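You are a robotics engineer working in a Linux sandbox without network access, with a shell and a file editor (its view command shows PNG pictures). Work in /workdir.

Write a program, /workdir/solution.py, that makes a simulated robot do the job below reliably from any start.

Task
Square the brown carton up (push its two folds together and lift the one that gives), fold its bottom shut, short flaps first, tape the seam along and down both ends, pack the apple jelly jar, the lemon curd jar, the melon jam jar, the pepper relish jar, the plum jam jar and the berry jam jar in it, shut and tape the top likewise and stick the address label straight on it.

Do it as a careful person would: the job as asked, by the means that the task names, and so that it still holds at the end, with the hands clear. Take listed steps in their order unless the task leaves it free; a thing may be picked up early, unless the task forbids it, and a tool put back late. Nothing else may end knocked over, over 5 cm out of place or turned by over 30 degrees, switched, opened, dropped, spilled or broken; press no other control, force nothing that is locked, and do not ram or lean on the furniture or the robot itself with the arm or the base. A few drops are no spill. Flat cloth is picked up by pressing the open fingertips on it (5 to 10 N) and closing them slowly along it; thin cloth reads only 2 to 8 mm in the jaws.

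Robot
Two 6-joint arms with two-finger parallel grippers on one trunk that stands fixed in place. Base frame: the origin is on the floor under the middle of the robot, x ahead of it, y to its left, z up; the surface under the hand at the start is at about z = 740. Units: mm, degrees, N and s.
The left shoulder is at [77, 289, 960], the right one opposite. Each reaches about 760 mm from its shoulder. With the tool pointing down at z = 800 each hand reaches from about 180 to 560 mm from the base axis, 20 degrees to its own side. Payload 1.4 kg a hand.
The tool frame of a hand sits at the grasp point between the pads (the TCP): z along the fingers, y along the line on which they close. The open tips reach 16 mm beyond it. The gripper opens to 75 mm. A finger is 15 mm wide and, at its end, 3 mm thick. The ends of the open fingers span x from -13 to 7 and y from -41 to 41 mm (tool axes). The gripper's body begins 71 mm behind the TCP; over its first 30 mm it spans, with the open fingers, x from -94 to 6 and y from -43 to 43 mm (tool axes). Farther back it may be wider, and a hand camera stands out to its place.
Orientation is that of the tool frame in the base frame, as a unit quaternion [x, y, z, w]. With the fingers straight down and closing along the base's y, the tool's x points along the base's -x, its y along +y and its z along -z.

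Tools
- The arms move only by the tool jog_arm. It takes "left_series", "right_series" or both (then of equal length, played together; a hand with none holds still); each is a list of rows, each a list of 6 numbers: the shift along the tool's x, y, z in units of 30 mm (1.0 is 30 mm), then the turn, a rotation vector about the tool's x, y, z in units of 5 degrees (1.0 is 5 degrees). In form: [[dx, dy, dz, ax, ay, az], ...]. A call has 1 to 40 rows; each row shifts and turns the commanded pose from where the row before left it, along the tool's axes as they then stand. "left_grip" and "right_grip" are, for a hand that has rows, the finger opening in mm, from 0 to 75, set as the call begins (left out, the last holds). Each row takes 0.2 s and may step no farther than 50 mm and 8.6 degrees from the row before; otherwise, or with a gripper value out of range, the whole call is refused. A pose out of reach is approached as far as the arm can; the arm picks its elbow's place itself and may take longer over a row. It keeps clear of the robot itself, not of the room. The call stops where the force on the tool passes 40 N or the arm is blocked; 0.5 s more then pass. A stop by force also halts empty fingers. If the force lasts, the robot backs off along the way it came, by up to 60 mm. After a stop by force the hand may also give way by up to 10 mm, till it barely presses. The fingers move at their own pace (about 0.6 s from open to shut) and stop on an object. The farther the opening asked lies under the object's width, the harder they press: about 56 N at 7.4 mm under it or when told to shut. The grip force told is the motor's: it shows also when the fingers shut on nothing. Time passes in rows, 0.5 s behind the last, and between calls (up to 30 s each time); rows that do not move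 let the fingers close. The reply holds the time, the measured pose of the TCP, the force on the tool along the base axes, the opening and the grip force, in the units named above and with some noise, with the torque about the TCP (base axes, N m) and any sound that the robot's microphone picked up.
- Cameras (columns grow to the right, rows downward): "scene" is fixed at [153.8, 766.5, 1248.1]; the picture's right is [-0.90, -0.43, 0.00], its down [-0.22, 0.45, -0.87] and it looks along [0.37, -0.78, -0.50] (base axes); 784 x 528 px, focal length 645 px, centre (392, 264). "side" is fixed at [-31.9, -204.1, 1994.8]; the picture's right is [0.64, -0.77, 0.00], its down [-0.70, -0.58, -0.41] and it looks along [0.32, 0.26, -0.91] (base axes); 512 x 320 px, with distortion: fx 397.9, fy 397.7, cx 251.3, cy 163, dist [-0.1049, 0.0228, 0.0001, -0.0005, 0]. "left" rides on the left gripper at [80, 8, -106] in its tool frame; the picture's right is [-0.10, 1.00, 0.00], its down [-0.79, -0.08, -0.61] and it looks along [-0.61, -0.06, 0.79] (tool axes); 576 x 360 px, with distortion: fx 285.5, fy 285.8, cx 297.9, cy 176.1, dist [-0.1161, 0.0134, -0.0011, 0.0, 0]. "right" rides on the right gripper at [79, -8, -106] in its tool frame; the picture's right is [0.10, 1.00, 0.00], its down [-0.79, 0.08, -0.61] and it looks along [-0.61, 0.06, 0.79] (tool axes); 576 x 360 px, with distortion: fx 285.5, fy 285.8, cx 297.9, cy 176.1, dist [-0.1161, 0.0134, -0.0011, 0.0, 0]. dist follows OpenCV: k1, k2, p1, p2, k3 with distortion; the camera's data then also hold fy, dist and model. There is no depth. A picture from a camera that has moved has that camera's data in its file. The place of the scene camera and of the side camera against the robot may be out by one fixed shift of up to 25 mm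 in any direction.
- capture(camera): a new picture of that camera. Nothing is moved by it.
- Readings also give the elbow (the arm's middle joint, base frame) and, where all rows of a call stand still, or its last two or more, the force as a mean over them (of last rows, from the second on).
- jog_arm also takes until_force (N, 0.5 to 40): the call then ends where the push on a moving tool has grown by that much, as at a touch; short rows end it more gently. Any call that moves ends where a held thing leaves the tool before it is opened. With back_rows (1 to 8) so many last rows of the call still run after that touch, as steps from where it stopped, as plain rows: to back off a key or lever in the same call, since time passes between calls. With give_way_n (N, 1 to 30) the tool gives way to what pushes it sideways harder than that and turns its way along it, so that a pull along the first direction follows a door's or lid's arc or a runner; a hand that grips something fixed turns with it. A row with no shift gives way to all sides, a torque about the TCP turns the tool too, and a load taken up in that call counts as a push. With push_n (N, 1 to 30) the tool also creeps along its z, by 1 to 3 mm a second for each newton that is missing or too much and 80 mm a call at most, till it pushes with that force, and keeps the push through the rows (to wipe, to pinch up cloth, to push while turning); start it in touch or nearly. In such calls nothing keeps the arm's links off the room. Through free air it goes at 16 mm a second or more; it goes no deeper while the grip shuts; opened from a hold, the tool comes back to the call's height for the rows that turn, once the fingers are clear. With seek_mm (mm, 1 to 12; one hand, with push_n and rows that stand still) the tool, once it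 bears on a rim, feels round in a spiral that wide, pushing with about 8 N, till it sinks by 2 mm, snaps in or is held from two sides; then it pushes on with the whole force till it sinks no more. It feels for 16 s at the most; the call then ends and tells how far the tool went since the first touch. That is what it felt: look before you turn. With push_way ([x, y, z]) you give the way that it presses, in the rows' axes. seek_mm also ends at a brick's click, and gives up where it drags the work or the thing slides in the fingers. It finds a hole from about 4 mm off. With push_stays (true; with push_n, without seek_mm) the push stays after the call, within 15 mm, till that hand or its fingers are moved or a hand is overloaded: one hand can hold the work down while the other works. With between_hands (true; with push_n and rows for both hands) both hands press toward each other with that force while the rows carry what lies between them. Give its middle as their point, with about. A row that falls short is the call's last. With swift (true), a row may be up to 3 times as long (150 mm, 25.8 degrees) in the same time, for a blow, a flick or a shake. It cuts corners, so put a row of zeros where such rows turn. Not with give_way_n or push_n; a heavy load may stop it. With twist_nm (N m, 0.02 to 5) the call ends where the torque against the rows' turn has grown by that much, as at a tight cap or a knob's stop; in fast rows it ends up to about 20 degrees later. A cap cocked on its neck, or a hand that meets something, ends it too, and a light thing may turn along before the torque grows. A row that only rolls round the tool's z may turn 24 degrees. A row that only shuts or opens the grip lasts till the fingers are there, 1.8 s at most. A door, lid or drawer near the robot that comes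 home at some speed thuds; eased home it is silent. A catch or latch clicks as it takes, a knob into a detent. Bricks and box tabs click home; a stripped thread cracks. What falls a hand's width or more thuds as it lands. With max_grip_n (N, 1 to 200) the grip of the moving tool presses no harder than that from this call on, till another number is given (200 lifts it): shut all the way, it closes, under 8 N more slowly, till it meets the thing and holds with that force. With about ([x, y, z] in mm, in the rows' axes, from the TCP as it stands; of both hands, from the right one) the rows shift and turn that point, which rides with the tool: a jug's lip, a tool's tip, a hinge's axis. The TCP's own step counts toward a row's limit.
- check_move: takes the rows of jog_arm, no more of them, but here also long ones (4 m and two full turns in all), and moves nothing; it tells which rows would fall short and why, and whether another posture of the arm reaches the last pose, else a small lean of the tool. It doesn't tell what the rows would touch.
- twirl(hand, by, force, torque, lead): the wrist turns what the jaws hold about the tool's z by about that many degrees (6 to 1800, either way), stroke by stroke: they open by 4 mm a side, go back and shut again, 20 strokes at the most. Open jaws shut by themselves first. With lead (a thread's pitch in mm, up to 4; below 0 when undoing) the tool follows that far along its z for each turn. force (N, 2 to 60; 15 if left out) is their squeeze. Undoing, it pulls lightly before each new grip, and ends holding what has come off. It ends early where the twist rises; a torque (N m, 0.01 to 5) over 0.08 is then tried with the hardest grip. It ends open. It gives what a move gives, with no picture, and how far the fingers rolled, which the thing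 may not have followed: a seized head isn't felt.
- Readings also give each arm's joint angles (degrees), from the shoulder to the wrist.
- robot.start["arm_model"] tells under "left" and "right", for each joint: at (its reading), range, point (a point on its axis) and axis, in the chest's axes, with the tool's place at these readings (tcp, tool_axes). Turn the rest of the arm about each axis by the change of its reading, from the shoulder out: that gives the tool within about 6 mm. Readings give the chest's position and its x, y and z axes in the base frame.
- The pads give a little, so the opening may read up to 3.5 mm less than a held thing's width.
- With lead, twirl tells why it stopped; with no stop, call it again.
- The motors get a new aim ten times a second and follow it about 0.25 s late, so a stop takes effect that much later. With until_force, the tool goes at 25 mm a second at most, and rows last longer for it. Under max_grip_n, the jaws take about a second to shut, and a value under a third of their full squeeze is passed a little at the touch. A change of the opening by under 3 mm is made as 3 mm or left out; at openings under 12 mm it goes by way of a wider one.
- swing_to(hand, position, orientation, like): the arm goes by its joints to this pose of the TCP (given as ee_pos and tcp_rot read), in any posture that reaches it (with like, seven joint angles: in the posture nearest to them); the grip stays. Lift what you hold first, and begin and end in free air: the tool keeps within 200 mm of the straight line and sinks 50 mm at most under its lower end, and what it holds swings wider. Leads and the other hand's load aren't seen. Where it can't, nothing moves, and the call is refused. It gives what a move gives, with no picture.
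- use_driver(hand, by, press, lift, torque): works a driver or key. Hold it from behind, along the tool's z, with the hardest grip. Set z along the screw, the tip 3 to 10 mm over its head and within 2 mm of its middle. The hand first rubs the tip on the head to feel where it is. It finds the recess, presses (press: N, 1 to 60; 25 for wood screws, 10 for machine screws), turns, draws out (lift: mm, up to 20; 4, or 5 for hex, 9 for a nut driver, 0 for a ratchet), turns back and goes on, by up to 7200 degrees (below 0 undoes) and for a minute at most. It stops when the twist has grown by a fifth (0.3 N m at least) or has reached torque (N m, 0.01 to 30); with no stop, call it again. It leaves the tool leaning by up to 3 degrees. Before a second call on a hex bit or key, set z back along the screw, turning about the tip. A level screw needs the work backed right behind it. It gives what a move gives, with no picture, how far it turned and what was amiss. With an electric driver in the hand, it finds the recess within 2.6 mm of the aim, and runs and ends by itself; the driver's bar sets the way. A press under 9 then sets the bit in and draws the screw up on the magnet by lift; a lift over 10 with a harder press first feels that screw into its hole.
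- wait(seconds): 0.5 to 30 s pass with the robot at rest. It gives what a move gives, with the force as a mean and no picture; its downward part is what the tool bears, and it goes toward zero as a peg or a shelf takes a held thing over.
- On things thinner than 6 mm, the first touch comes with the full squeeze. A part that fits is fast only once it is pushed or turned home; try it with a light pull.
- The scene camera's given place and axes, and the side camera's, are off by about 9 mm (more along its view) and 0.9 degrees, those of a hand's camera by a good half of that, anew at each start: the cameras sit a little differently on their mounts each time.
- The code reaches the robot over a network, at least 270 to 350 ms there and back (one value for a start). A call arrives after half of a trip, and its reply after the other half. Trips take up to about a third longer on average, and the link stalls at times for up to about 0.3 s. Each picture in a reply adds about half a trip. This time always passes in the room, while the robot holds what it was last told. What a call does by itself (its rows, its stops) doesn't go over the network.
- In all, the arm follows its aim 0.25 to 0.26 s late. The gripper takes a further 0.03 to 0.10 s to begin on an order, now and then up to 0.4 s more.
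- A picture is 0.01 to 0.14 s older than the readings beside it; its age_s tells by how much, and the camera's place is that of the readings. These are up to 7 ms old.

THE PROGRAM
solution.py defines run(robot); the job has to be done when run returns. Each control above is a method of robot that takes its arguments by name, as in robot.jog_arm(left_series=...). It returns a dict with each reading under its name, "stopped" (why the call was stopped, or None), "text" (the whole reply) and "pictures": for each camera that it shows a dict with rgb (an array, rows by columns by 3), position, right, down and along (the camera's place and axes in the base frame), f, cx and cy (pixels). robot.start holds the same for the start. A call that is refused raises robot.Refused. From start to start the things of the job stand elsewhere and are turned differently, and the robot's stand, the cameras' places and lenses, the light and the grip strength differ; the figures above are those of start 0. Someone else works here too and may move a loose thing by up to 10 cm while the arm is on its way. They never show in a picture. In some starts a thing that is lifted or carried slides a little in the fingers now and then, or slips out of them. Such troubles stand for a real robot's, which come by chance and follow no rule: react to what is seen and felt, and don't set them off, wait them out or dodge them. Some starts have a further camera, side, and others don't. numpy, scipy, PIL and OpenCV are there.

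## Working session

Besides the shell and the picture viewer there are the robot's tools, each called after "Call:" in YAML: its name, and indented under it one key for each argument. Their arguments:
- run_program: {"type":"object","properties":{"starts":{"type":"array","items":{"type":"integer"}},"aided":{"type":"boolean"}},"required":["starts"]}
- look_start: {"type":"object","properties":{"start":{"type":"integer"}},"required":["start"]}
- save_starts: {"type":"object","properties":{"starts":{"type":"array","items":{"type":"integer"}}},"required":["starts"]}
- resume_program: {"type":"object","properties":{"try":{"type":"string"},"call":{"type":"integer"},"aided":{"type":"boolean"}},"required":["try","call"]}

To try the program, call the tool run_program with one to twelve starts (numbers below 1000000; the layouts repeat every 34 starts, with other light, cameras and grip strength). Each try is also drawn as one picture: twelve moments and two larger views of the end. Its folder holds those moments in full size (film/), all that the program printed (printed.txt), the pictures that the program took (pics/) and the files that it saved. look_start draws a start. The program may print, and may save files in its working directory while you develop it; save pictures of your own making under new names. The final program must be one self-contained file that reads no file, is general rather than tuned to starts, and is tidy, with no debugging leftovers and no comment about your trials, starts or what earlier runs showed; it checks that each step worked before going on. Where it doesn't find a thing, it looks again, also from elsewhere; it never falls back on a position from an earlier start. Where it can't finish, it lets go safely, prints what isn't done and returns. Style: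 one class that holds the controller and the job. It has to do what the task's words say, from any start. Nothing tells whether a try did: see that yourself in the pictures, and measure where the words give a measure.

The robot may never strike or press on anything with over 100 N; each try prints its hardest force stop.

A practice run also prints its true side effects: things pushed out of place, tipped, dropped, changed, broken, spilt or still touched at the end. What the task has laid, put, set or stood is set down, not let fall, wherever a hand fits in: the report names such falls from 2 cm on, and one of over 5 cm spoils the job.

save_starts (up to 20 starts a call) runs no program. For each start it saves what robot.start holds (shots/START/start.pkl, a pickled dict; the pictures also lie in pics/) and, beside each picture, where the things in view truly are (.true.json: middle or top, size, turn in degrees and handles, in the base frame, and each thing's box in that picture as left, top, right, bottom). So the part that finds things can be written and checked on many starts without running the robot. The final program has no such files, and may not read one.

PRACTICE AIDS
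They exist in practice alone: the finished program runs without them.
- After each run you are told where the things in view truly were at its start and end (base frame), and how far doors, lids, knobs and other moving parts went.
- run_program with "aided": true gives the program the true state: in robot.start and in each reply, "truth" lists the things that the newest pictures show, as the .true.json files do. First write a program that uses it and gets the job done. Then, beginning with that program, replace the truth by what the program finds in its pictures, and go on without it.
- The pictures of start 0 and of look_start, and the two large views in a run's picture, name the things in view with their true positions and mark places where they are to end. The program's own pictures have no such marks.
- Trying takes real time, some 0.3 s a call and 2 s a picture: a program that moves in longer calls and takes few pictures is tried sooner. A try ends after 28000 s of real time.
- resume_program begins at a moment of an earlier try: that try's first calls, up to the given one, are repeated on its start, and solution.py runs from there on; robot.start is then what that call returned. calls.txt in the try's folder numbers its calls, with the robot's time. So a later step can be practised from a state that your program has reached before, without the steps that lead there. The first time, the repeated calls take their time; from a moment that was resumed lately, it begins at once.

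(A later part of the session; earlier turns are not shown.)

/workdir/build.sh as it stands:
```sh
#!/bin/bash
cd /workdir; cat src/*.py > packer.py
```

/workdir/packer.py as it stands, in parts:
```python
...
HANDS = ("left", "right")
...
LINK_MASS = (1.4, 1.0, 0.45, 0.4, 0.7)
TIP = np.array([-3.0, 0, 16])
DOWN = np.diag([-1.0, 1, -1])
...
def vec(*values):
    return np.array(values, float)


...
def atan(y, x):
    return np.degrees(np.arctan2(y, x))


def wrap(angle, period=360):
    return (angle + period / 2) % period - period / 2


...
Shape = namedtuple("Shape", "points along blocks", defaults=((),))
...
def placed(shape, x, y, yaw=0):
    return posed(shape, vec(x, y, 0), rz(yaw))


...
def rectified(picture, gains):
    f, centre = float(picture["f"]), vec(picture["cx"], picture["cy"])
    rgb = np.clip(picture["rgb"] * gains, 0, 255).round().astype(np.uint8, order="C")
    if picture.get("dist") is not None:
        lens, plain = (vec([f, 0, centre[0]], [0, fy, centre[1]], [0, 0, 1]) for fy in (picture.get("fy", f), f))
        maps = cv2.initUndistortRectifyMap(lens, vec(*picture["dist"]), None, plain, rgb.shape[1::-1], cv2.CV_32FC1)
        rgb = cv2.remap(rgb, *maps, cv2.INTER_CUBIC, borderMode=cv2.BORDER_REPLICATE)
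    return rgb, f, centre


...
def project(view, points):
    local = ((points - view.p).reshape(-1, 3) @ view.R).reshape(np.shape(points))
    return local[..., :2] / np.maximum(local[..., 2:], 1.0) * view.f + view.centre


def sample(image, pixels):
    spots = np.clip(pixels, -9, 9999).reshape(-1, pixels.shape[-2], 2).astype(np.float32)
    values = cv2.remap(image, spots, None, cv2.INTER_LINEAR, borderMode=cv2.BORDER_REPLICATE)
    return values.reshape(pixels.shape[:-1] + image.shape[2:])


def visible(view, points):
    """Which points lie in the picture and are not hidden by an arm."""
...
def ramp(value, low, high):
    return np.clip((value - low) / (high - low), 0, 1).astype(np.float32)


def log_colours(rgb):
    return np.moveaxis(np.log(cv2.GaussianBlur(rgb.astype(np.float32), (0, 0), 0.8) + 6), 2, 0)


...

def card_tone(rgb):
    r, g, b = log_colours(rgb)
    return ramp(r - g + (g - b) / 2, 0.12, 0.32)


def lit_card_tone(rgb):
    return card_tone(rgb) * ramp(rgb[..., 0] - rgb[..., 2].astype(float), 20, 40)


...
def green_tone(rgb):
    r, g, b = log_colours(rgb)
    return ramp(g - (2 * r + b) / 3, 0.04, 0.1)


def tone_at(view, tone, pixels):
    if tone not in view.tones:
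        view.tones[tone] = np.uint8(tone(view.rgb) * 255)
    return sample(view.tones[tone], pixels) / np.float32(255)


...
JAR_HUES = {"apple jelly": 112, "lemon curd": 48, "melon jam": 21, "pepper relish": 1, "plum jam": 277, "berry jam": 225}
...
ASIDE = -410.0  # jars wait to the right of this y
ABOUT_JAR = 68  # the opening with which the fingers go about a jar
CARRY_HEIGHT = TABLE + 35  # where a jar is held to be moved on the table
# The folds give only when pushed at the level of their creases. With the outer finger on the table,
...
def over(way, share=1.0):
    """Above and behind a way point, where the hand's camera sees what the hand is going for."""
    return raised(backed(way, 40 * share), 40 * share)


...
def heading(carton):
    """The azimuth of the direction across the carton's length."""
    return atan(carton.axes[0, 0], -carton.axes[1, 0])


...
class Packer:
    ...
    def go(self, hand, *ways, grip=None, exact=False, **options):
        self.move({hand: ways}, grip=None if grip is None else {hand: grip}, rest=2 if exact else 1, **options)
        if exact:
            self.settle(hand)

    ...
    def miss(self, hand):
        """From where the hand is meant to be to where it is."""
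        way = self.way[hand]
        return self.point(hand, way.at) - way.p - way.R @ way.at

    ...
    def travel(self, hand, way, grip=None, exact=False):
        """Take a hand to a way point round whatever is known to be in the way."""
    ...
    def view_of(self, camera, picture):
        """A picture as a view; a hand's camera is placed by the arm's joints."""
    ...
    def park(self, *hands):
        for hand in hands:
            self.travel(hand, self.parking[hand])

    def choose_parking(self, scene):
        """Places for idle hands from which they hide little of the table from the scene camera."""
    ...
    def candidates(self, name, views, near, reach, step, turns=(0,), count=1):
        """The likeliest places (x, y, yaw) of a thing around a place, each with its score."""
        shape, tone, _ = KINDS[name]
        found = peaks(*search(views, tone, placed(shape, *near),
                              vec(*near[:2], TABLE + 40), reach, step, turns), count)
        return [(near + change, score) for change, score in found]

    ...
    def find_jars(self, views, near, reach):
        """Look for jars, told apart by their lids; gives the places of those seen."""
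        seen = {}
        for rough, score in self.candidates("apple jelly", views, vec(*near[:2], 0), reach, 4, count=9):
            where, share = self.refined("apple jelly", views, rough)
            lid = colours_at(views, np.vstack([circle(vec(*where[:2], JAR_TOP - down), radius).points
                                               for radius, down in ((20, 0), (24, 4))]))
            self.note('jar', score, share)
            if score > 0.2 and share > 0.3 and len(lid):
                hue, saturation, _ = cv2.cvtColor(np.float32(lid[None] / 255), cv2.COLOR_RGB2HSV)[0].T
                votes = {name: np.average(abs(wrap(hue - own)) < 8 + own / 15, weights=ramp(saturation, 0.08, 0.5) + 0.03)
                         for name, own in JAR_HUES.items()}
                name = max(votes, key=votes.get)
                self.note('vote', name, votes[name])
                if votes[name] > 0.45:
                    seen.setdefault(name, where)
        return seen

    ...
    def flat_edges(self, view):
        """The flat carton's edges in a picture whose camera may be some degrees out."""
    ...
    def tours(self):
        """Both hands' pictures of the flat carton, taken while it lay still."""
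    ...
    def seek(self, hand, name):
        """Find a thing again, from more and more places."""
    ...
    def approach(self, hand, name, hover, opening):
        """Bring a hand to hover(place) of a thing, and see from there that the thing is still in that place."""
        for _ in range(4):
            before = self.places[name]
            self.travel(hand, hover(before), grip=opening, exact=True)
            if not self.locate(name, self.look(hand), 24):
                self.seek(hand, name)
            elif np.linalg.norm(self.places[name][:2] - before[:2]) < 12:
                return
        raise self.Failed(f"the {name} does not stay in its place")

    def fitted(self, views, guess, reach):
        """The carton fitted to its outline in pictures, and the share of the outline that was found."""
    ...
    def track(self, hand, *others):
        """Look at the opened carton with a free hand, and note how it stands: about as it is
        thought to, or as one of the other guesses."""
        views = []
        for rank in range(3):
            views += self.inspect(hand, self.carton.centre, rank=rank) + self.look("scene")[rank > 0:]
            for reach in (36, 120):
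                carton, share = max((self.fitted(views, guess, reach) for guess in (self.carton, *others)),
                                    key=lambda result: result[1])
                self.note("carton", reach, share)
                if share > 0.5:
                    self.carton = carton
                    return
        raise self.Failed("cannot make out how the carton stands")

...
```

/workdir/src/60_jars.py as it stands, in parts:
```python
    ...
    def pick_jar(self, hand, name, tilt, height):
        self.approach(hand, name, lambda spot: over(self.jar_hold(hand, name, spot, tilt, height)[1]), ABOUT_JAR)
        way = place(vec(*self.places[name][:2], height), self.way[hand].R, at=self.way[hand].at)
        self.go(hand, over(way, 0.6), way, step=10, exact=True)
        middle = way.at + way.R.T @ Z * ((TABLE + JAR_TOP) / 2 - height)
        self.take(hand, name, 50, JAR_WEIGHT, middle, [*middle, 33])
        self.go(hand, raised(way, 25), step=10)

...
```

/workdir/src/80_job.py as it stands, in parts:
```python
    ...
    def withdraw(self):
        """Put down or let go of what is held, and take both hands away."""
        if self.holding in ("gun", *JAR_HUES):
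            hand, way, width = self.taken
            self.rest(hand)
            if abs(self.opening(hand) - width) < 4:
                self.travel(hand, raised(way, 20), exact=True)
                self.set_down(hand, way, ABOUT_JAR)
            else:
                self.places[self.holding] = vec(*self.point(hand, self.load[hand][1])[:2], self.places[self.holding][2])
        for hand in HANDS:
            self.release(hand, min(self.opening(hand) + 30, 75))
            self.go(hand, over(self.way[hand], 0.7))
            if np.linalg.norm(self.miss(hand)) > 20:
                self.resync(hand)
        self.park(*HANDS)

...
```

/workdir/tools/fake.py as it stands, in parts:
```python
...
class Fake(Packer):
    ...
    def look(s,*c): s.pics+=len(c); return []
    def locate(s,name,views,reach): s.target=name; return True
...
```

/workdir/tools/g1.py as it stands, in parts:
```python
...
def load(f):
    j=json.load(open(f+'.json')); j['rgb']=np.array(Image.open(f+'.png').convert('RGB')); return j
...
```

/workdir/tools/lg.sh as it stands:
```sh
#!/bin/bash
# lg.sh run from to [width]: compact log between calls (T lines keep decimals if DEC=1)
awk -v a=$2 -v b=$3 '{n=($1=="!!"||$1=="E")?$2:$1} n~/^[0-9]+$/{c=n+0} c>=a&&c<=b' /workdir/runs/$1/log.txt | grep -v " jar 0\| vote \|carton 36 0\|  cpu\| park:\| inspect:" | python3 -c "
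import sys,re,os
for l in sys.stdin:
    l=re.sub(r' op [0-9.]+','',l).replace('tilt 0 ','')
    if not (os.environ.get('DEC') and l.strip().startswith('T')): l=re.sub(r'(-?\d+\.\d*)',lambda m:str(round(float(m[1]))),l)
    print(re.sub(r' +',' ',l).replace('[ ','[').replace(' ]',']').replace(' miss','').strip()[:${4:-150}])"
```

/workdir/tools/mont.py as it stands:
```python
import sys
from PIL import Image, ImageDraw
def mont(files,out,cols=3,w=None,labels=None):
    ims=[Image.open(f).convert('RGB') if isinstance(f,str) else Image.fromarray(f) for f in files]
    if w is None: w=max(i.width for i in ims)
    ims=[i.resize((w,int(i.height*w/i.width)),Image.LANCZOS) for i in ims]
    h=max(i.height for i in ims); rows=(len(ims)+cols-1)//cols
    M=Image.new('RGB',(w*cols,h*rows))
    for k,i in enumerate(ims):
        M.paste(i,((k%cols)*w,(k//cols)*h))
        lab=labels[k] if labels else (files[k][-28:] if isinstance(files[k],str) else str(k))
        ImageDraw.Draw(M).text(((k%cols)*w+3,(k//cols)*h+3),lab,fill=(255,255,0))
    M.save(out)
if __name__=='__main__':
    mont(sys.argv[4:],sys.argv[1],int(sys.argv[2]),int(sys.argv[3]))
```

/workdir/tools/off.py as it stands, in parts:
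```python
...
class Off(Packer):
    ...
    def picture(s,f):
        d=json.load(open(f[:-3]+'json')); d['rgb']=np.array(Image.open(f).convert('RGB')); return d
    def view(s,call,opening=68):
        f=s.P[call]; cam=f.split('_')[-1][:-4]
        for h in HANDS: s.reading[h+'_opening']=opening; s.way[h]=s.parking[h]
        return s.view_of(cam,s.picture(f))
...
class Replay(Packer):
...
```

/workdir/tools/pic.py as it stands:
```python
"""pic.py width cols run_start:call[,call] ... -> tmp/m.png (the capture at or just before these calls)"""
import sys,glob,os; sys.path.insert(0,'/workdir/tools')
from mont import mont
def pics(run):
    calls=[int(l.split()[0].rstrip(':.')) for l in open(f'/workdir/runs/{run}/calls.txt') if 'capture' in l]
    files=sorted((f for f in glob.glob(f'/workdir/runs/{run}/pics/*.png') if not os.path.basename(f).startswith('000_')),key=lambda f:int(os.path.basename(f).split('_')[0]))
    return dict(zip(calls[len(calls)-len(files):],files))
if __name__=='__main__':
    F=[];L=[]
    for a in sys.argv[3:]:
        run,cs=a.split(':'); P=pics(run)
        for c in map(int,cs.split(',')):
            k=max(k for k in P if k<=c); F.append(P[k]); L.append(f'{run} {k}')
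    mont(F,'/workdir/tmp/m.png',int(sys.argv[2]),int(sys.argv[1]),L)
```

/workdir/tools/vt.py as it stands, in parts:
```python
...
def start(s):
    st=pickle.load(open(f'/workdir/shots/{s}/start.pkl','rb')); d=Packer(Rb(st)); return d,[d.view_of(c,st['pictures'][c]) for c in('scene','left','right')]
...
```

View /workdir/tmp/m.png

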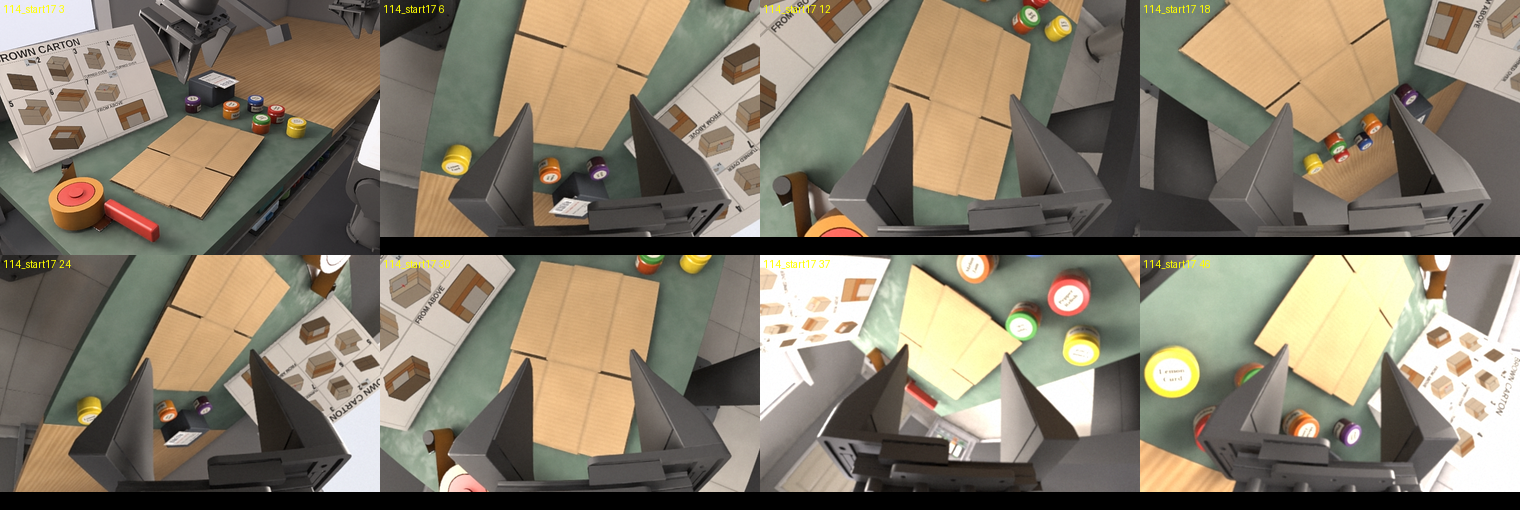

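```bash
cd /workdir; cat > tmp/t3.py <<'E'
import sys; sys.path.insert(0,'/workdir/tools')
from off import *
import packer
r=Replay(sys.argv[1])
r.choose_parking(r.view_of("scene", r.robot.start["pictures"]["scene"])); r.park(*HANDS)
r.viewpoints=lambda hand,*a:[(r.parking[hand],np.random.rand(6)) for _ in range(20)]
views,scene,rough=r.tours(); print(rough,r.gains)
r.places['flat']=r.candidates("flat", views[::2], rough, 120, 20, np.arange(-90, 90, 7.5))[0][0]; print(r.places['flat'])
for v in views:
    pts=placed(Shape(vec(*product((-60,0,60),(-120,-60,0,60,120),[750])),np.zeros((15,3))),*r.places['flat']).points; pts=pts[visible(v,pts)]
    px=project(v,pts); print(v.camera,len(r.flat_edges(v)),np.median(sample(v.rgb,px),0),np.median(tone_at(v,lit_card_tone,px)))
E
python tmp/t3.py 114_start17; sed -n 120,240p src/36_vision.py
```

```text
[510.  190.    7.5] {'left': array([1., 1., 1.]), 'right': array([1., 1., 1.]), 'scene': array([1., 1., 1.])}
[510. 210.  15.]
left 1 [201. 162. 125.] 1.0
left 1 [201.5 161.5 123. ] 1.0
left 1 [196. 158. 120.] 1.0
left 0 [209.5 170.  128.5] 1.0
left 1 [199.5 161.5 123.5] 1.0
left 1 [221.5 178.5 135.5] 1.0
left 1 [210. 169. 127.] 1.0
left 1 [192. 154. 117.] 1.0
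left 1 [208. 168. 127.] 1.0
right 0 [244. 254. 194.] 0.0
right 0 [244. 254. 210.] 0.0
right 0 [244.  254.5 208. ] 0.0
right 0 [243. 255. 222.] 0.0
right 0 [243.5 253.  196. ] 0.0
right 0 [244. 254. 206.] 0.0
right 0 [244. 255. 203.] 0.0
right 0 [243. 254. 237.] 0.0
right 0 [243.  254.5 231.5] 0.0
    score, count = np.zeros((2, len(turns), len(shifts)))
    for view in views:
        index, outward = outline(shape, view)
        thin = slice(None, None, 1 + len(index) // 60)
        points, outward = shape.points[index][thin], outward[thin]
        rows, columns = np.mgrid[:view.rgb.shape[0]:6, :view.rgb.shape[1]:6]
        rays = np.column_stack([np.column_stack([columns.ravel(), rows.ravel()]) - view.centre, np.full(rows.size, view.f)])
        clear = visible(view, view.p + unit(rays) @ view.R.T * np.linalg.norm(pivot - view.p))
        clear = np.pad(clear.reshape(rows.shape)[1:-1, 1:-1], 1).astype(np.float32)
        for k, angle in enumerate(turns if len(points) else ()):
            inner, outer = (project(view, (points + outward * by - pivot) @ rz(angle).T + pivot + shifts)
                            for by in (-0.7 * step - 1, 0.7 * step + 1))
            seen = np.minimum(sample(clear, inner / 6), sample(clear, outer / 6))
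            score[k] += (seen * tone_at(view, tone, inner) * (1 - tone_at(view, tone, outer))).mean(1)
            count[k] += seen.mean(1)
    places = np.stack(np.meshgrid(turns, xs, ys, indexing="ij"), -1)[..., [1, 2, 0]]
    return (score / (count + 0.15 * len(views) ** 0.5)).reshape(places.shape[:3]), places


def peaks(score, places, count):
    """The best places of a search that are not next to a better one, with their scores."""
    tops = (score == ndimage.maximum_filter(score, 5)) & (score > 0)
    order = np.argsort(-score[tops])[:count]
    return list(zip(places[tops][order], score[tops][order]))


def snap(view, tone, shape, reach):
    """Find the edges near a shape's outline: the points' numbers, the edge's pixel and normal for
    each of them, and how many points were looked for."""
    index, outward = outline(shape, view)
    keep = visible(view, shape.points[index])
    index, outward = index[keep], outward[keep]
    if not len(index):
        return index, np.zeros((0, 2)), np.zeros((0, 2)), 0
    points = shape.points[index]
    pixels = project(view, points)
    normals = unit((project(view, points + shape.along[index]) - pixels)[:, ::-1] * (1, -1) + 1e-9)
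    normals *= np.sign(((project(view, points + outward) - pixels) * normals).sum(1))[:, None]
    steps = np.arange(-reach - 4, reach + 4.1, 0.5)
    across = pixels[:, None] + steps[:, None] * normals[:, None]
    inside = ndimage.uniform_filter1d(tone_at(view, tone, across), 5, axis=1)
    colour = np.mean([sample(view.rgb, across + normals[:, None, ::-1] * (by, -by)) for by in (-1, 0, 1)], axis=0)
    colour = ndimage.gaussian_filter1d(np.sqrt(colour + 4), 1.2, axis=1)
    slope = np.linalg.norm(colour[:, 10:-6] - colour[:, 6:-10], axis=2)
    gate = np.maximum(inside[:, 3:-13] - inside[:, 13:-3], 0)
    crest = slope == ndimage.maximum_filter1d(slope, 3, axis=1)
    best = (crest * gate * np.sqrt(slope) * np.exp(-(steps[8:-8] / reach) ** 2 / 2))[:, 1:-1].argmax(1) + 1
    rows = np.arange(len(index))
    a, b, c = (slope[rows, best + k] for k in (-1, 0, 1))
    offset = steps[8:-8][best] + np.clip((a - c) / np.minimum(a - 2 * b + c, -1e-6), -1, 1) / 4
    found = (gate[rows, best] > 0.3) & crest[rows, best]
    return index[found], (pixels + offset[:, None] * normals)[found], normals[found], len(index)


def misfit(view, points, edges):
    """By how many pixels the points of a shape miss the edges that were found for them."""
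    index, pixels, normals, _ = edges
    return ((project(view, points[index]) - pixels) * normals).sum(1)


def finger_shift(views, edges):
    """How many pixels a finger lies from where its edges are expected in all pictures of its hand."""
    slopes = np.array([np.gradient(cv2.GaussianBlur(np.sqrt(view.rgb.astype(np.float32)), (0, 0), 0.8), axis=(1, 0))
                       for view in views])
    across = [np.tensordot(unit((b - a)[::-1] * (1, -1)), slopes, (0, 1)) for a, b in edges]
    strengths = [np.median(np.linalg.norm(slope, axis=-1), axis=0).astype(np.float32) for slope in across]
    best = np.zeros(2)
    for steps in (np.arange(-30, 31), np.arange(-1.5, 1.6, 0.125)):
        shifts = best + vec(*product(steps, steps))
        best = shifts[np.prod([sample(strength, np.linspace(a, b, 20) + shifts[:, None]).mean(1)
                               for strength, (a, b) in zip(strengths, edges)], axis=0).argmax()]
    return best


def colours_at(views, points):
    return np.vstack([sample(view.rgb, project(view, points))[visible(view, points)] for view in views])


def slits_to_the_left(views, flat):
    """The flat carton's place, or that turned by half, whichever has the dark slits where they belong."""
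    def lightness(turned):
        slits = placed(FLAT_SLITS, *turned).points
        shades = [colours_at(views, slits + rz(turned[2]) @ Y * by) for by in range(-4, 5)]
        return min(shade.mean() for shade in shades) / max(shade.mean() for shade in shades) if all(map(len, shades)) else 0.85
    return min((flat, flat + (0, 0, 180)), key=lightness)


def adjust(misses, values, mean, spread, scale, rounds=2):
    """The values that make the misses small, with little heed to those far beyond scale, and
    that keep within their spread of their mean."""
    free = np.flatnonzero(spread)
    values = np.array(values, float)
    for _ in range(rounds):
        now = misses(values)
        slopes = np.array([(misses(values + 0.01 * spread[k] * (np.arange(len(values)) == k)) - now) * 100
                           for k in free]).T
        away, step = (values - mean)[free] / spread[free], np.zeros(len(free))
        for tolerance in (3 * scale, 2 * scale, scale, scale, scale):
            weighted = slopes.T / (tolerance ** 2 + (now + slopes @ step) ** 2)
            step = -np.linalg.solve(weighted @ slopes + np.eye(len(free)), weighted @ now + away)
        values[free] += step * spread[free]
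    return values


def fit(views, tone, model, values, spread, reaches=(10, 6, 4, 3), slack=1.0):
    """Fit a shape, made by model from values, to the edges in pictures, each of which may be
    `slack` pixels out. Gives the values and the share of the outline that was found."""
    count = len(values)
    mean = values = np.r_[values, np.zeros(2 * len(views))]
    spread = np.r_[spread, np.full(2 * len(views), slack)]
    shape_for = lru_cache(32)(lambda *v: model(vec(*v)))
    for reach in reaches:
        shape, shifts = shape_for(*values[:count]), values[count:].reshape(-1, 2)
        edges = [snap(view._replace(centre=view.centre + shift), tone, shape, reach) for view, shift in zip(views, shifts)]

        def misses(values):
            points = shape_for(*values[:count]).points
            return np.concatenate([misfit(view._replace(centre=view.centre + shift), points, found) / 2
                                   for view, shift, found in zip(views, values[count:].reshape(-1, 2), edges)])
        values = adjust(misses, values, mean, spread, max(reach / 10, 0.4), rounds=1)
    return values[:count], (np.abs(misses(values)) < 0.9).sum() / (sum(e[3] for e in edges) + 5)
```

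```bash
cd /workdir; python - <<'E'
import sys; sys.path.insert(0,'tools'); from sub import *
sub('36','''    rgb = np.clip(picture["rgb"] * gains, 0, 255).round()''','''    rgb = np.clip(picture["rgb"] * np.where(picture["rgb"] > 248, 1, gains), 0, 255).round()''',
'''def card_tone(rgb):
    r, g, b = log_colours(rgb)
    return ramp(r - g + (g - b) / 2, 0.12, 0.32)


def lit_card_tone(rgb):
    return card_tone(rgb) * ramp(rgb[..., 0] - rgb[..., 2].astype(float), 20, 40)
''','''def card_tone(rgb, lit=False):
    r, g, b = log_colours(rgb)
    overexposed = ramp(r, 5.49, 5.54) * ramp(r - b, 0.03, 0.09)
    light = ramp(rgb[..., 0] - rgb[..., 2].astype(float), 20, 40) if lit else 1
    return np.maximum(ramp(r - g + (g - b) / 2, 0.12, 0.32) * light, overexposed)


def lit_card_tone(rgb):
    return card_tone(rgb, lit=True)
''')
sub('50','''                hue, saturation, _ = cv2.cvtColor(np.float32(lid[None] / 255), cv2.COLOR_RGB2HSV)[0].T
                votes = {name: np.average(abs(wrap(hue - own)) < 8 + own / 15, weights=ramp(saturation, 0.08, 0.5) + 0.03)
                         for name, own in JAR_HUES.items()}
''','''                votes = {name: hue_share(lid, hue) for name, hue in JAR_HUES.items()}
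''')
sub('36','''def slits_to_the_left''','''def hue_share(colours, own):
    """The share of colours that have a hue. Overexposure turns warm hues toward yellow."""
    hue, saturation, value = cv2.cvtColor(np.float32(colours[None] / 255), cv2.COLOR_RGB2HSV)[0].T
    fits = np.maximum(abs(wrap(hue - own)) < 8 + own / 15, 0.7 * ((value > 0.97) & (own < hue) & (hue < min(own + 32, 64))))
    return np.average(fits, weights=ramp(saturation, 0.08, 0.5) + 0.03)


def slits_to_the_left''')
E
./build.sh; python tmp/t3.py 114_start17 | tail -9; cat tmp/jtest.py; ls runs/*/track*.pkl | wc -l; cat tmp/tp.py | head -30
```

```text
right 1 [255. 252. 194.] 1.0
right 1 [254. 254. 209.] 1.0
right 1 [254. 254. 208.] 1.0
right 1 [254. 255. 224.] 1.0
right 1 [255. 254. 197.] 1.0
right 1 [255. 254. 212.] 1.0
right 1 [255. 255. 201.] 1.0
right 0 [254. 254. 235.] 0.7058824
right 1 [255. 254. 231.] 0.92941177
import sys; sys.path.insert(0,'/workdir/tools')
from off import *
S=pickle.load(open('/workdir/tmp/jset.pkl','rb')); o=Off('114_start1'); rng=np.random.default_rng(0); E=[]; N=[]
for s in S:
    o.notes=[]; seen=o.find_jars([s['view']],s['true']+np.r_[rng.normal(size=2)*5,0],24)
    lying=s['run'][9:]=='26' and s['call']>530
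    if s['name'] not in seen: print(s['run'],s['call'],s['name'],'MISS',lying,np.array([w[1:] for w in o.notes if w[0]=='jar'][:1])*100,[w for w in o.notes if w[0]=='vote'][:1])
    else:
        e=seen[s['name']]-s['true']; E.append(e); N.append([*o.notes[0][1:],o.notes[1][2]])
        if np.linalg.norm(e)>6 or lying or len(seen)>1: print(s['run'],s['call'],s['name'],e,list(seen))
print(np.std(E,0),np.percentile(N,[0,5,50],axis=0)*100)
79
import sys; sys.path.insert(0,'/workdir')
from packer import *
np.set_printoptions(precision=0,suppress=True,linewidth=200)
gb=moved(GUN_BALLS,-GUN_USE.R.T@GUN_USE.p,GUN_USE.R.T)
def A(h,w,op,extra=None):
    q,m=inverse(h,w.p,w.R); b=hand_balls(h,op)
    if extra is not None: b=np.vstack([b,extra])
    return arm_balls(h,q,b),m,q
def which(a,b):
    d=np.linalg.norm(a[:,None,:3]-b[:,:3],axis=2)-a[:,None,3]-b[:,3]; i,j=np.unravel_index(d.argmin(),d.shape); return round(d.min()),int(i-len(a)),int(j-len(b))
def hold(c,al=-5,az=-12,tilt=73,roll=-100,n=-57):
    return place(within(c,al,n,54),lean(heading(c)+az,tilt,roll))
ST=((-150,100,15,NONE,15),(0,95,15,NONE,15),(142,88,20),(142,55,12),(136,8,10),(121,8,10),(121,42,10),(128,74,14),(97,65,18),(0,65,18),(-88,65,18),(-130,70,40),(-121,36,50),(-121,8,50))
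if __name__=='__main__':
  for x,y,yaw in ((404,33,9),(402,-29,1.7),(402,0,0),(402,30,0),(380,0,0),(450,0,0),(450,30,0)):
    c=upright(x,y,yaw,90,0)
    R,m,q=A('right',hold(c),0)
    print(x,y,yaw,'R margin',round(m),q)
    print('   ',[(round(A('left',rolling(c,*s),22,gb)[1]),*which(A('left',rolling(c,*s),22,gb)[0],R)) for s in ST])
```

```bash
cd /workdir; cat > tmp/jtest2.py <<'E'
import sys; sys.path.insert(0,'/workdir/tools')
from off import *
S=pickle.load(open('/workdir/tmp/jset.pkl','rb')); o=Off('114_start1')
def level(v):
    g=green_tone(v.rgb)>0.9; return np.median(v.rgb[g][:,1]) if g.sum()>500 else np.nan
lv={}
for s in S: lv.setdefault(s['run'],[]).append(level(s['view']))
lv={k:np.nanmedian(v) for k,v in lv.items()}; print({k[9:]:round(v) for k,v in lv.items()})
r=Off('114_start1'); r.P=pics('114_start17'); print('17:',[round(level(r.view(c))) for c in (6,12,37,46)])
for target in map(float,sys.argv[1:]):
    rng=np.random.default_rng(0); E=[]; miss=[]
    for s in S:
        if s['run'][9:]=='26' and s['call']>530: continue
        v=s['view']; v=v._replace(rgb=np.uint8(np.clip(v.rgb*(target/lv[s['run']]),0,255)),tones={})
        o.notes=[]; seen=o.find_jars([v],s['true']+np.r_[rng.normal(size=2)*5,0],24)
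        if s['name'] not in seen: miss.append((s['name'][:3],*[round(100*x) for x in (o.notes[0][1:] if o.notes else ())],*[(w[1][:3],round(100*w[2])) for w in o.notes if w[0]=='vote'][:1]))
        else: E.append(seen[s['name']]-s['true'])
    print(target,len(E),np.std(E,0),np.abs(E).max(0),len(miss),miss[:14])
E
python tmp/jtest2.py 60 110 150 185
```

```text
{'1': 88, '10': 110, '12': 82, '18': 85, '2': 94, '20': 93, '21': 92, '26': 98, '3': 118, '7': 98}
17: [120, 118, 195, 199]
60.0 137 [2.2 2.5 0. ] [ 8.9 12.1  0. ] 1 [('plu', 40, 24)]
110.0 137 [2.2 2.5 0. ] [ 8.9 12.1  0. ] 1 [('plu', 42, 24)]
150.0 137 [2.2 2.5 0. ] [ 9.8 11.3  0. ] 1 [('plu', 44, 28)]
185.0 136 [2.3 2.5 0. ] [10.3 11.3  0. ] 2 [('mel', 43, 28), ('plu', 40, 28)]
```

```bash
cd /workdir; cat > tmp/ttest.py <<'E'
import sys; sys.path.insert(0,'/workdir/tools')
from off import *
o=Off('114_start1')
def level(v):
    g=green_tone(v.rgb)>0.9; return np.median(v.rgb[g][:,1]) if g.sum()>500 else 100
fs=sorted(glob.glob(sys.argv[1])); targets=list(map(float,sys.argv[2:]))
for f in fs:
    d=pickle.load(open(f,'rb'))
    if not d['truth']: continue
    c,R,th,fl=d['truth']; out=[]
    for target in targets:
        views=[v._replace(tones={},rgb=np.uint8(np.clip(v.rgb*(target/level(v)),0,255)) if target and v.camera in HANDS else v.rgb) for v in d['views'][:2]]
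        k,share=max((o.fitted(views,g,36) for g in d['guess']),key=lambda r:r[1])
        out.append(f"{share:.2f} {np.round((k.centre-c)[:2])} y{wrap(heading(k)-atan(R[0,0],-R[1,0]),180):3.0f} c{k.corner-th:3.0f}")
    print(f[5:-4].replace('start','').replace('/track',':'),' | '.join(out),flush=True)
E
python tmp/ttest.py 'runs/11[04]_*/track*.pkl' 0 200 2>&1 | tail -50; python tmp/jtest2.py 215
```

```text
110_0:601 0.60 [ 2. -3.] y  1 c  4 | 0.61 [ 2. -3.] y  0 c  4
110_0:625 0.65 [ 1. -1.] y  1 c  4 | 0.65 [ 1. -2.] y  1 c  4
110_0:650 0.65 [ 0. -1.] y  1 c  4 | 0.65 [ 0. -2.] y  1 c  4
110_0:672 0.65 [ 1. -1.] y  1 c  4 | 0.65 [ 0. -1.] y  1 c  4
110_0:696 0.63 [ 0. -1.] y  0 c  5 | 0.64 [ 0. -1.] y  1 c  4
110_0:722 0.63 [ 0. -1.] y  1 c  4 | 0.64 [ 0. -1.] y  1 c  5
110_0:751 0.63 [ 0. -1.] y  0 c  4 | 0.62 [ 0. -1.] y  1 c  4
110_0:781 0.73 [-0. -1.] y  0 c  5 | 0.72 [-0. -1.] y  0 c  5
110_0:810 0.63 [1. 1.] y  1 c  4 | 0.64 [1. 1.] y  1 c  4
110_0:893 0.63 [-1.  1.] y  0 c  5 | 0.65 [-1.  1.] y  0 c  5
114_2:230 0.67 [ 0. -2.] y  0 c -0 | 0.57 [-0. -1.] y  0 c -0
114_2:266 0.64 [ 2. -2.] y  0 c -2 | 0.66 [ 2. -2.] y  0 c -2
114_2:287 0.75 [ 1. -1.] y  1 c -1 | 0.71 [ 1. -1.] y  1 c -1
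114_2:308 0.59 [ 1. -4.] y  0 c -0 | 0.64 [ 2. -3.] y  1 c -1
114_2:344 0.66 [-2. -0.] y -0 c -0 | 0.56 [-1. -1.] y -0 c -1
114_2:358 0.62 [1. 1.] y -0 c -0 | 0.51 [1. 1.] y -0 c -0
114_26:251 0.75 [-0. -1.] y -0 c -1 | 0.52 [ 1. -2.] y -0 c -0
114_26:288 0.70 [1. 1.] y  1 c -2 | 0.71 [1. 1.] y  0 c -2
114_26:307 0.74 [ 0. -1.] y  0 c -0 | 0.72 [ 0. -1.] y  0 c -0
114_26:325 0.70 [ 2. -1.] y  0 c -0 | 0.67 [ 2. -0.] y  0 c -1
114_26:380 0.47 [1. 1.] y  1 c -1 | 0.47 [1. 1.] y  1 c -1
114_26:422 0.47 [ 1. -2.] y  1 c -2 | 0.45 [ 1. -2.] y  1 c -1
114_26:437 0.65 [ 1. -0.] y  0 c -1 | 0.58 [ 1. -0.] y  0 c -1
114_26:454 0.70 [ 0. -5.] y -0 c -2 | 0.60 [ 1. -4.] y -0 c -2
114_26:470 0.55 [ 2. -5.] y  0 c  4 | 0.52 [ 2. -5.] y  0 c  4
114_26:494 0.56 [ 2. -6.] y -0 c  3 | 0.56 [ 2. -6.] y -0 c  3
114_26:521 0.52 [ 2. -8.] y  0 c  4 | 0.56 [ 2. -8.] y  0 c  4
114_26:542 0.62 [ 1. -5.] y  0 c  4 | 0.60 [ 1. -5.] y  0 c  4
114_26:582 0.57 [ 1. -5.] y  0 c  4 | 0.59 [ 0. -6.] y  0 c  4
114_3:259 0.62 [-1.  1.] y  0 c -1 | 0.42 [ 0. -1.] y -0 c -2
114_3:295 0.61 [1. 1.] y  0 c -1 | 0.62 [1. 2.] y -0 c -1
114_3:319 0.49 [-2.  1.] y -0 c  1 | 0.50 [-2.  1.] y -0 c  1
114_3:344 0.47 [-1. -1.] y -0 c  0 | 0.47 [-1. -1.] y -0 c  0
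114_3:393 0.65 [-1.  3.] y  0 c  0 | 0.64 [-1.  3.] y  0 c -0
114_3:412 0.61 [-2.  3.] y  0 c -0 | 0.62 [-2.  3.] y  0 c -0
{'1': 88, '10': 110, '12': 82, '18': 85, '2': 94, '20': 93, '21': 92, '26': 98, '3': 118, '7': 98}
17: [120, 118, 195, 199]
215.0 133 [2.5 2.3 0. ] [10.5  9.   0. ] 5 [('mel', 87, 34, ('lem', 70)), ('lem', 64, 28), ('mel', 47, 28, ('mel', 42)), ('mel', 87, 38, ('lem', 71)), ('plu', 38, 21)]
```

```bash
cd /workdir; tools/lg.sh 114_start26 466 545 170 | grep -v "^T\|travel\|^[0-9]* pack:.*\[-\?[0-3] -\?[0-3] -\?[0-3]\]"
```

```text
E 470 track [410 -23 794] yaw -2 corner 92 [-1 5 1 0]
471 approach:1439 r [385 -592 842] [-4 1 0]
472 approach:1439 r [388 -594 843] [-1 -1 1]
473 approach:1439 r [390 -592 844] [0 1 2]
474 locate lemon curd 24 True [411 -583 0] moved [0 -2 0] err [1 -4 0]
475 pick_jar:1548 r [411 -580 775] [0 2 3]
476 pick_jar:1548 r [411 -583 772] [0 0 0]
477 take:1476 r [411 -582 771] [0 0 -1]
477 take right lemon curd 50 [-1 0 -2]
478 pick_jar:1551 r [412 -583 800] [1 0 2]
479 pack:1608 r [414 36 984] [2 2 9]
480 pack:1609 r [417 38 944] [5 4 9]
481 pack:1609 r [412 34 930] [0 -1 -5]
483 pack:1610 r [394 52 819] [4 2 9]
486 set_down:1487 r [390 50 796] [0 0 4]
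487 set_down:1489 r [387 47 783] [-3 -3 1]
488 release:1483 r [388 46 784] [-2 -4 2]
489 pack:1614 r [413 34 966] [1 -1 -9]
E 494 track [410 -24 794] yaw -2 corner 91 [-3 4 0 3]
J lem[-64 -26 -24]
496 approach:1439 r [417 -469 841] [-3 3 -2]
497 approach:1439 r [420 -471 841] [0 1 -2]
498 approach:1439 r [419 -472 841] [0 0 -2]
499 locate apple jelly 24 True [413 -495 0] moved [2 1 0] err [2 1 0]
500 pick_jar:1548 r [409 -492 772] [-4 3 0]
501 pick_jar:1548 r [416 -496 772] [2 -1 0]
502 pick_jar:1548 r [411 -494 769] [-3 0 -3]
503 take:1476 r [411 -495 769] [-2 0 -3]
503 take right apple jelly 50 [-3 0 -3]
504 pick_jar:1551 r [411 -494 798] [-2 0 1]
506 pack:1608 r [419 36 981] [7 2 6]
507 pack:1609 r [419 35 940] [7 2 6]
508 pack:1609 r [410 33 930] [-2 -1 -4]
510 pack:1610 r [446 49 820] [6 1 10]
512 pack:1610 r [439 47 806] [-1 0 -4]
513 set_down:1487 r [444 48 799] [3 0 7]
514 set_down:1489 r [445 46 788] [5 -2 6]
515 release:1483 r [444 46 786] [4 -2 4]
516 pack:1614 r [413 32 966] [1 -2 -9]
E 521 track [412 -26 794] yaw -2 corner 92 [-4 6 1 2]
J lem[-66 -37 -24] app[-69 35 -24]
523 approach:1439 r [327 -570 856] [-3 7 -4]
524 approach:1439 r [333 -577 861] [2 0 1]
525 approach:1439 r [329 -575 861] [-2 2 1]
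526 locate pepper relish 24 True [330 -577 0] moved [2 2 0] err [1 -2 0]
527 pick_jar:1548 r [334 -574 779] [3 2 -1]
528 pick_jar:1548 r [326 -576 780] [-4 1 0]
529 pick_jar:1548 r [328 -577 779] [-3 0 -1]
530 take:1476 r [328 -578 778] [-2 -1 -2]
530 take right pepper relish 43 [-2 -1 -2]
530 TROUBLE pack the jars the right handed the pepper relish
at ['pack:1606', 'pick_jar:1550', 'take:1477', 'require:956']
J lem[-65 -38 -24] app[-68 34 -24]
532 release:1483 l [359 353 1067] [-6 -1 10]
533 withdraw:2082 l [346 352 1111] [-7 0 1]
534 release:1483 r [328 -577 778] [-2 -1 -2]
535 withdraw:2082 r [326 -573 835] [-5 3 -1]
== 12 pack the jars
E 542 track [411 -24 794] yaw -2 corner 92 [-4 5 7 1]
J lem[-66 -37 -24] app[-69 35 -23]
543 approach:1439 r [328 -574 856] [-4 2 -4]
544 approach:1439 r [331 -577 860] [-1 -2 0]
545 approach:1439 r [329 -574 857] [-2 1 -3]
```

```bash
cd /workdir; python tools/pic.py 500 3 114_start26:526,531,546 >/dev/null; grep -n "locate pepper" runs/114_start26/log.txt | tail -8 | cut -c1-160; sed -n 526,532p runs/114_start26/calls.txt | cut -c1-400
```

```text
946:   592 locate pepper relish 144 False [ 330.1 -566.8    0. ] moved [0. 0. 0.] err [1.9 5.3 0. ]
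956:   592 locate pepper relish 192 False [ 330.1 -566.8    0. ] moved [0. 0. 0.] err [1.9 5.3 0. ]
966:   595 locate pepper relish 36 False [ 330.1 -566.8    0. ] moved [0. 0. 0.] err [1.9 5.3 0. ]
976:   595 locate pepper relish 144 False [ 330.1 -566.8    0. ] moved [0. 0. 0.] err [1.9 5.3 0. ]
986:   595 locate pepper relish 240 False [ 330.1 -566.8    0. ] moved [0. 0. 0.] err [1.9 5.3 0. ]
997:   598 locate pepper relish 36 False [ 330.1 -566.8    0. ] moved [0. 0. 0.] err [1.9 5.3 0. ]
1007:   598 locate pepper relish 144 False [ 330.1 -566.8    0. ] moved [0. 0. 0.] err [1.9 5.3 0. ]
1017:   598 locate pepper relish 288 False [ 330.1 -566.8    0. ] moved [0. 0. 0.] err [1.9 5.3 0. ]
526 1448.0 s capture
527 1451.6 s jog_arm
528 1453.1 s jog_arm
529 1454.6 s jog_arm
530 1456.6 s jog_arm
531 1457.0 s capture
532 1459.2 s jog_arm
```

View /workdir/tmp/m.png

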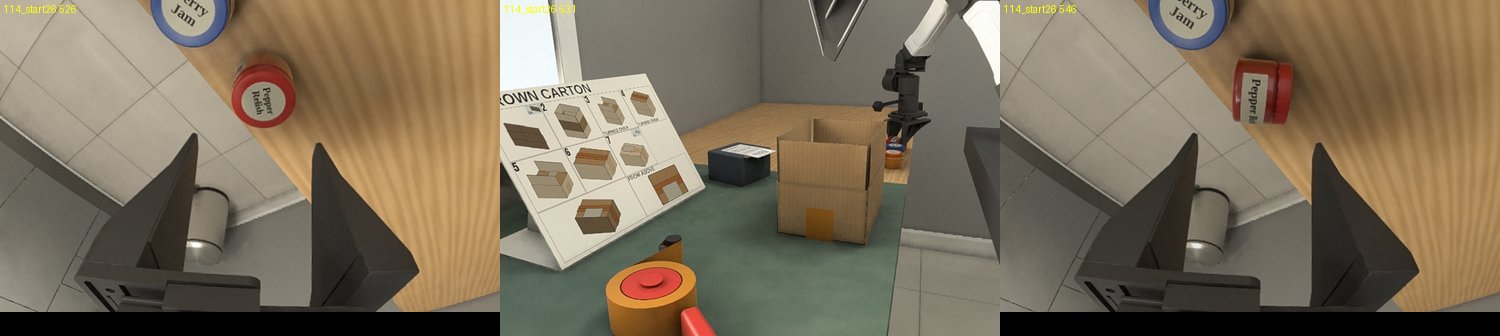

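```bash
cd /workdir; python - <<'E'
import sys; sys.path.insert(0,'tools'); from sub import *
sub('39','''ABOUT_JAR = 68  # the opening with which the fingers go about a jar
''','')
s=open('src/60_jars.py').read().replace('ABOUT_JAR','WIDE'); open('src/60_jars.py','w').write(s)
s=open('src/80_job.py').read().replace('ABOUT_JAR','WIDE'); open('src/80_job.py','w').write(s)
sub('10','TIP = np.array','WIDE = 75  # the widest opening\nTIP = np.array')
sub('60','''        self.go(hand, over(way, 0.6), way, step=10, exact=True)
''','''        self.go(hand, over(way, 0.7), over(way, 0.42), step=10, exact=True)
        self.go(hand, way, step=6, exact=True)
''')
sub('55','''        for _ in range(4):
            before = self.places[name]
            self.travel(hand, hover(before), grip=opening, exact=True)
            if not self.locate(name, self.look(hand), 24):
                self.seek(hand, name)
            elif''','''        for attempt in range(5):
            before = self.places[name]
            self.travel(hand, hover(before), grip=opening, exact=True)
            if not self.locate(name, self.look(hand), 24):
                self.seek(hand, name)
                if attempt and np.linalg.norm(self.places[name][:2] - before[:2]) < 5:
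                    return self.travel(hand, hover(self.places[name]), exact=True)
            elif''','if share > 0.5:','if share > 0.5 - 0.04 * rank:')
E
./build.sh; (python tools/fake.py u4 0 6 20 21 32 > tmp/f1.txt 2>&1 &) ; python tools/fake.py u4 1 11 12 33 4 > tmp/f2.txt 2>&1; sleep 5; cat tmp/f1.txt tmp/f2.txt | cut -c1-260
```

```text
0
cpu 31 calls 115 rows 1094 pics 16
6
cpu 41 calls 126 rows 1178 pics 17
   move the jars aside: cpu 7 calls 78 {'label': (1, ['pick_jar:1567', 'clear_table:1611'])} 
20
cpu 24 calls 115 rows 1057 pics 16
21
cpu 20 calls 115 rows 1162 pics 16
   move the jars aside: cpu 5 calls 78 {'label': (2, ['pick_jar:1570', 'clear_table:1611']), 'leaflet': (1, ['pick_jar:1570', 'clear_table:1611'])} 
   stand the carton up: cpu 3 calls 11 {'body': (1, ['stand_up:1792'])} 
32
cpu 19 calls 115 rows 1049 pics 16
1
cpu 35 calls 115 rows 1089 pics 16
11
cpu 30 calls 115 rows 1125 pics 16
12
cpu 34 calls 126 rows 1203 pics 17
33
cpu 21 calls 115 rows 1070 pics 16
4
cpu 29 calls 126 rows 1174 pics 17
```

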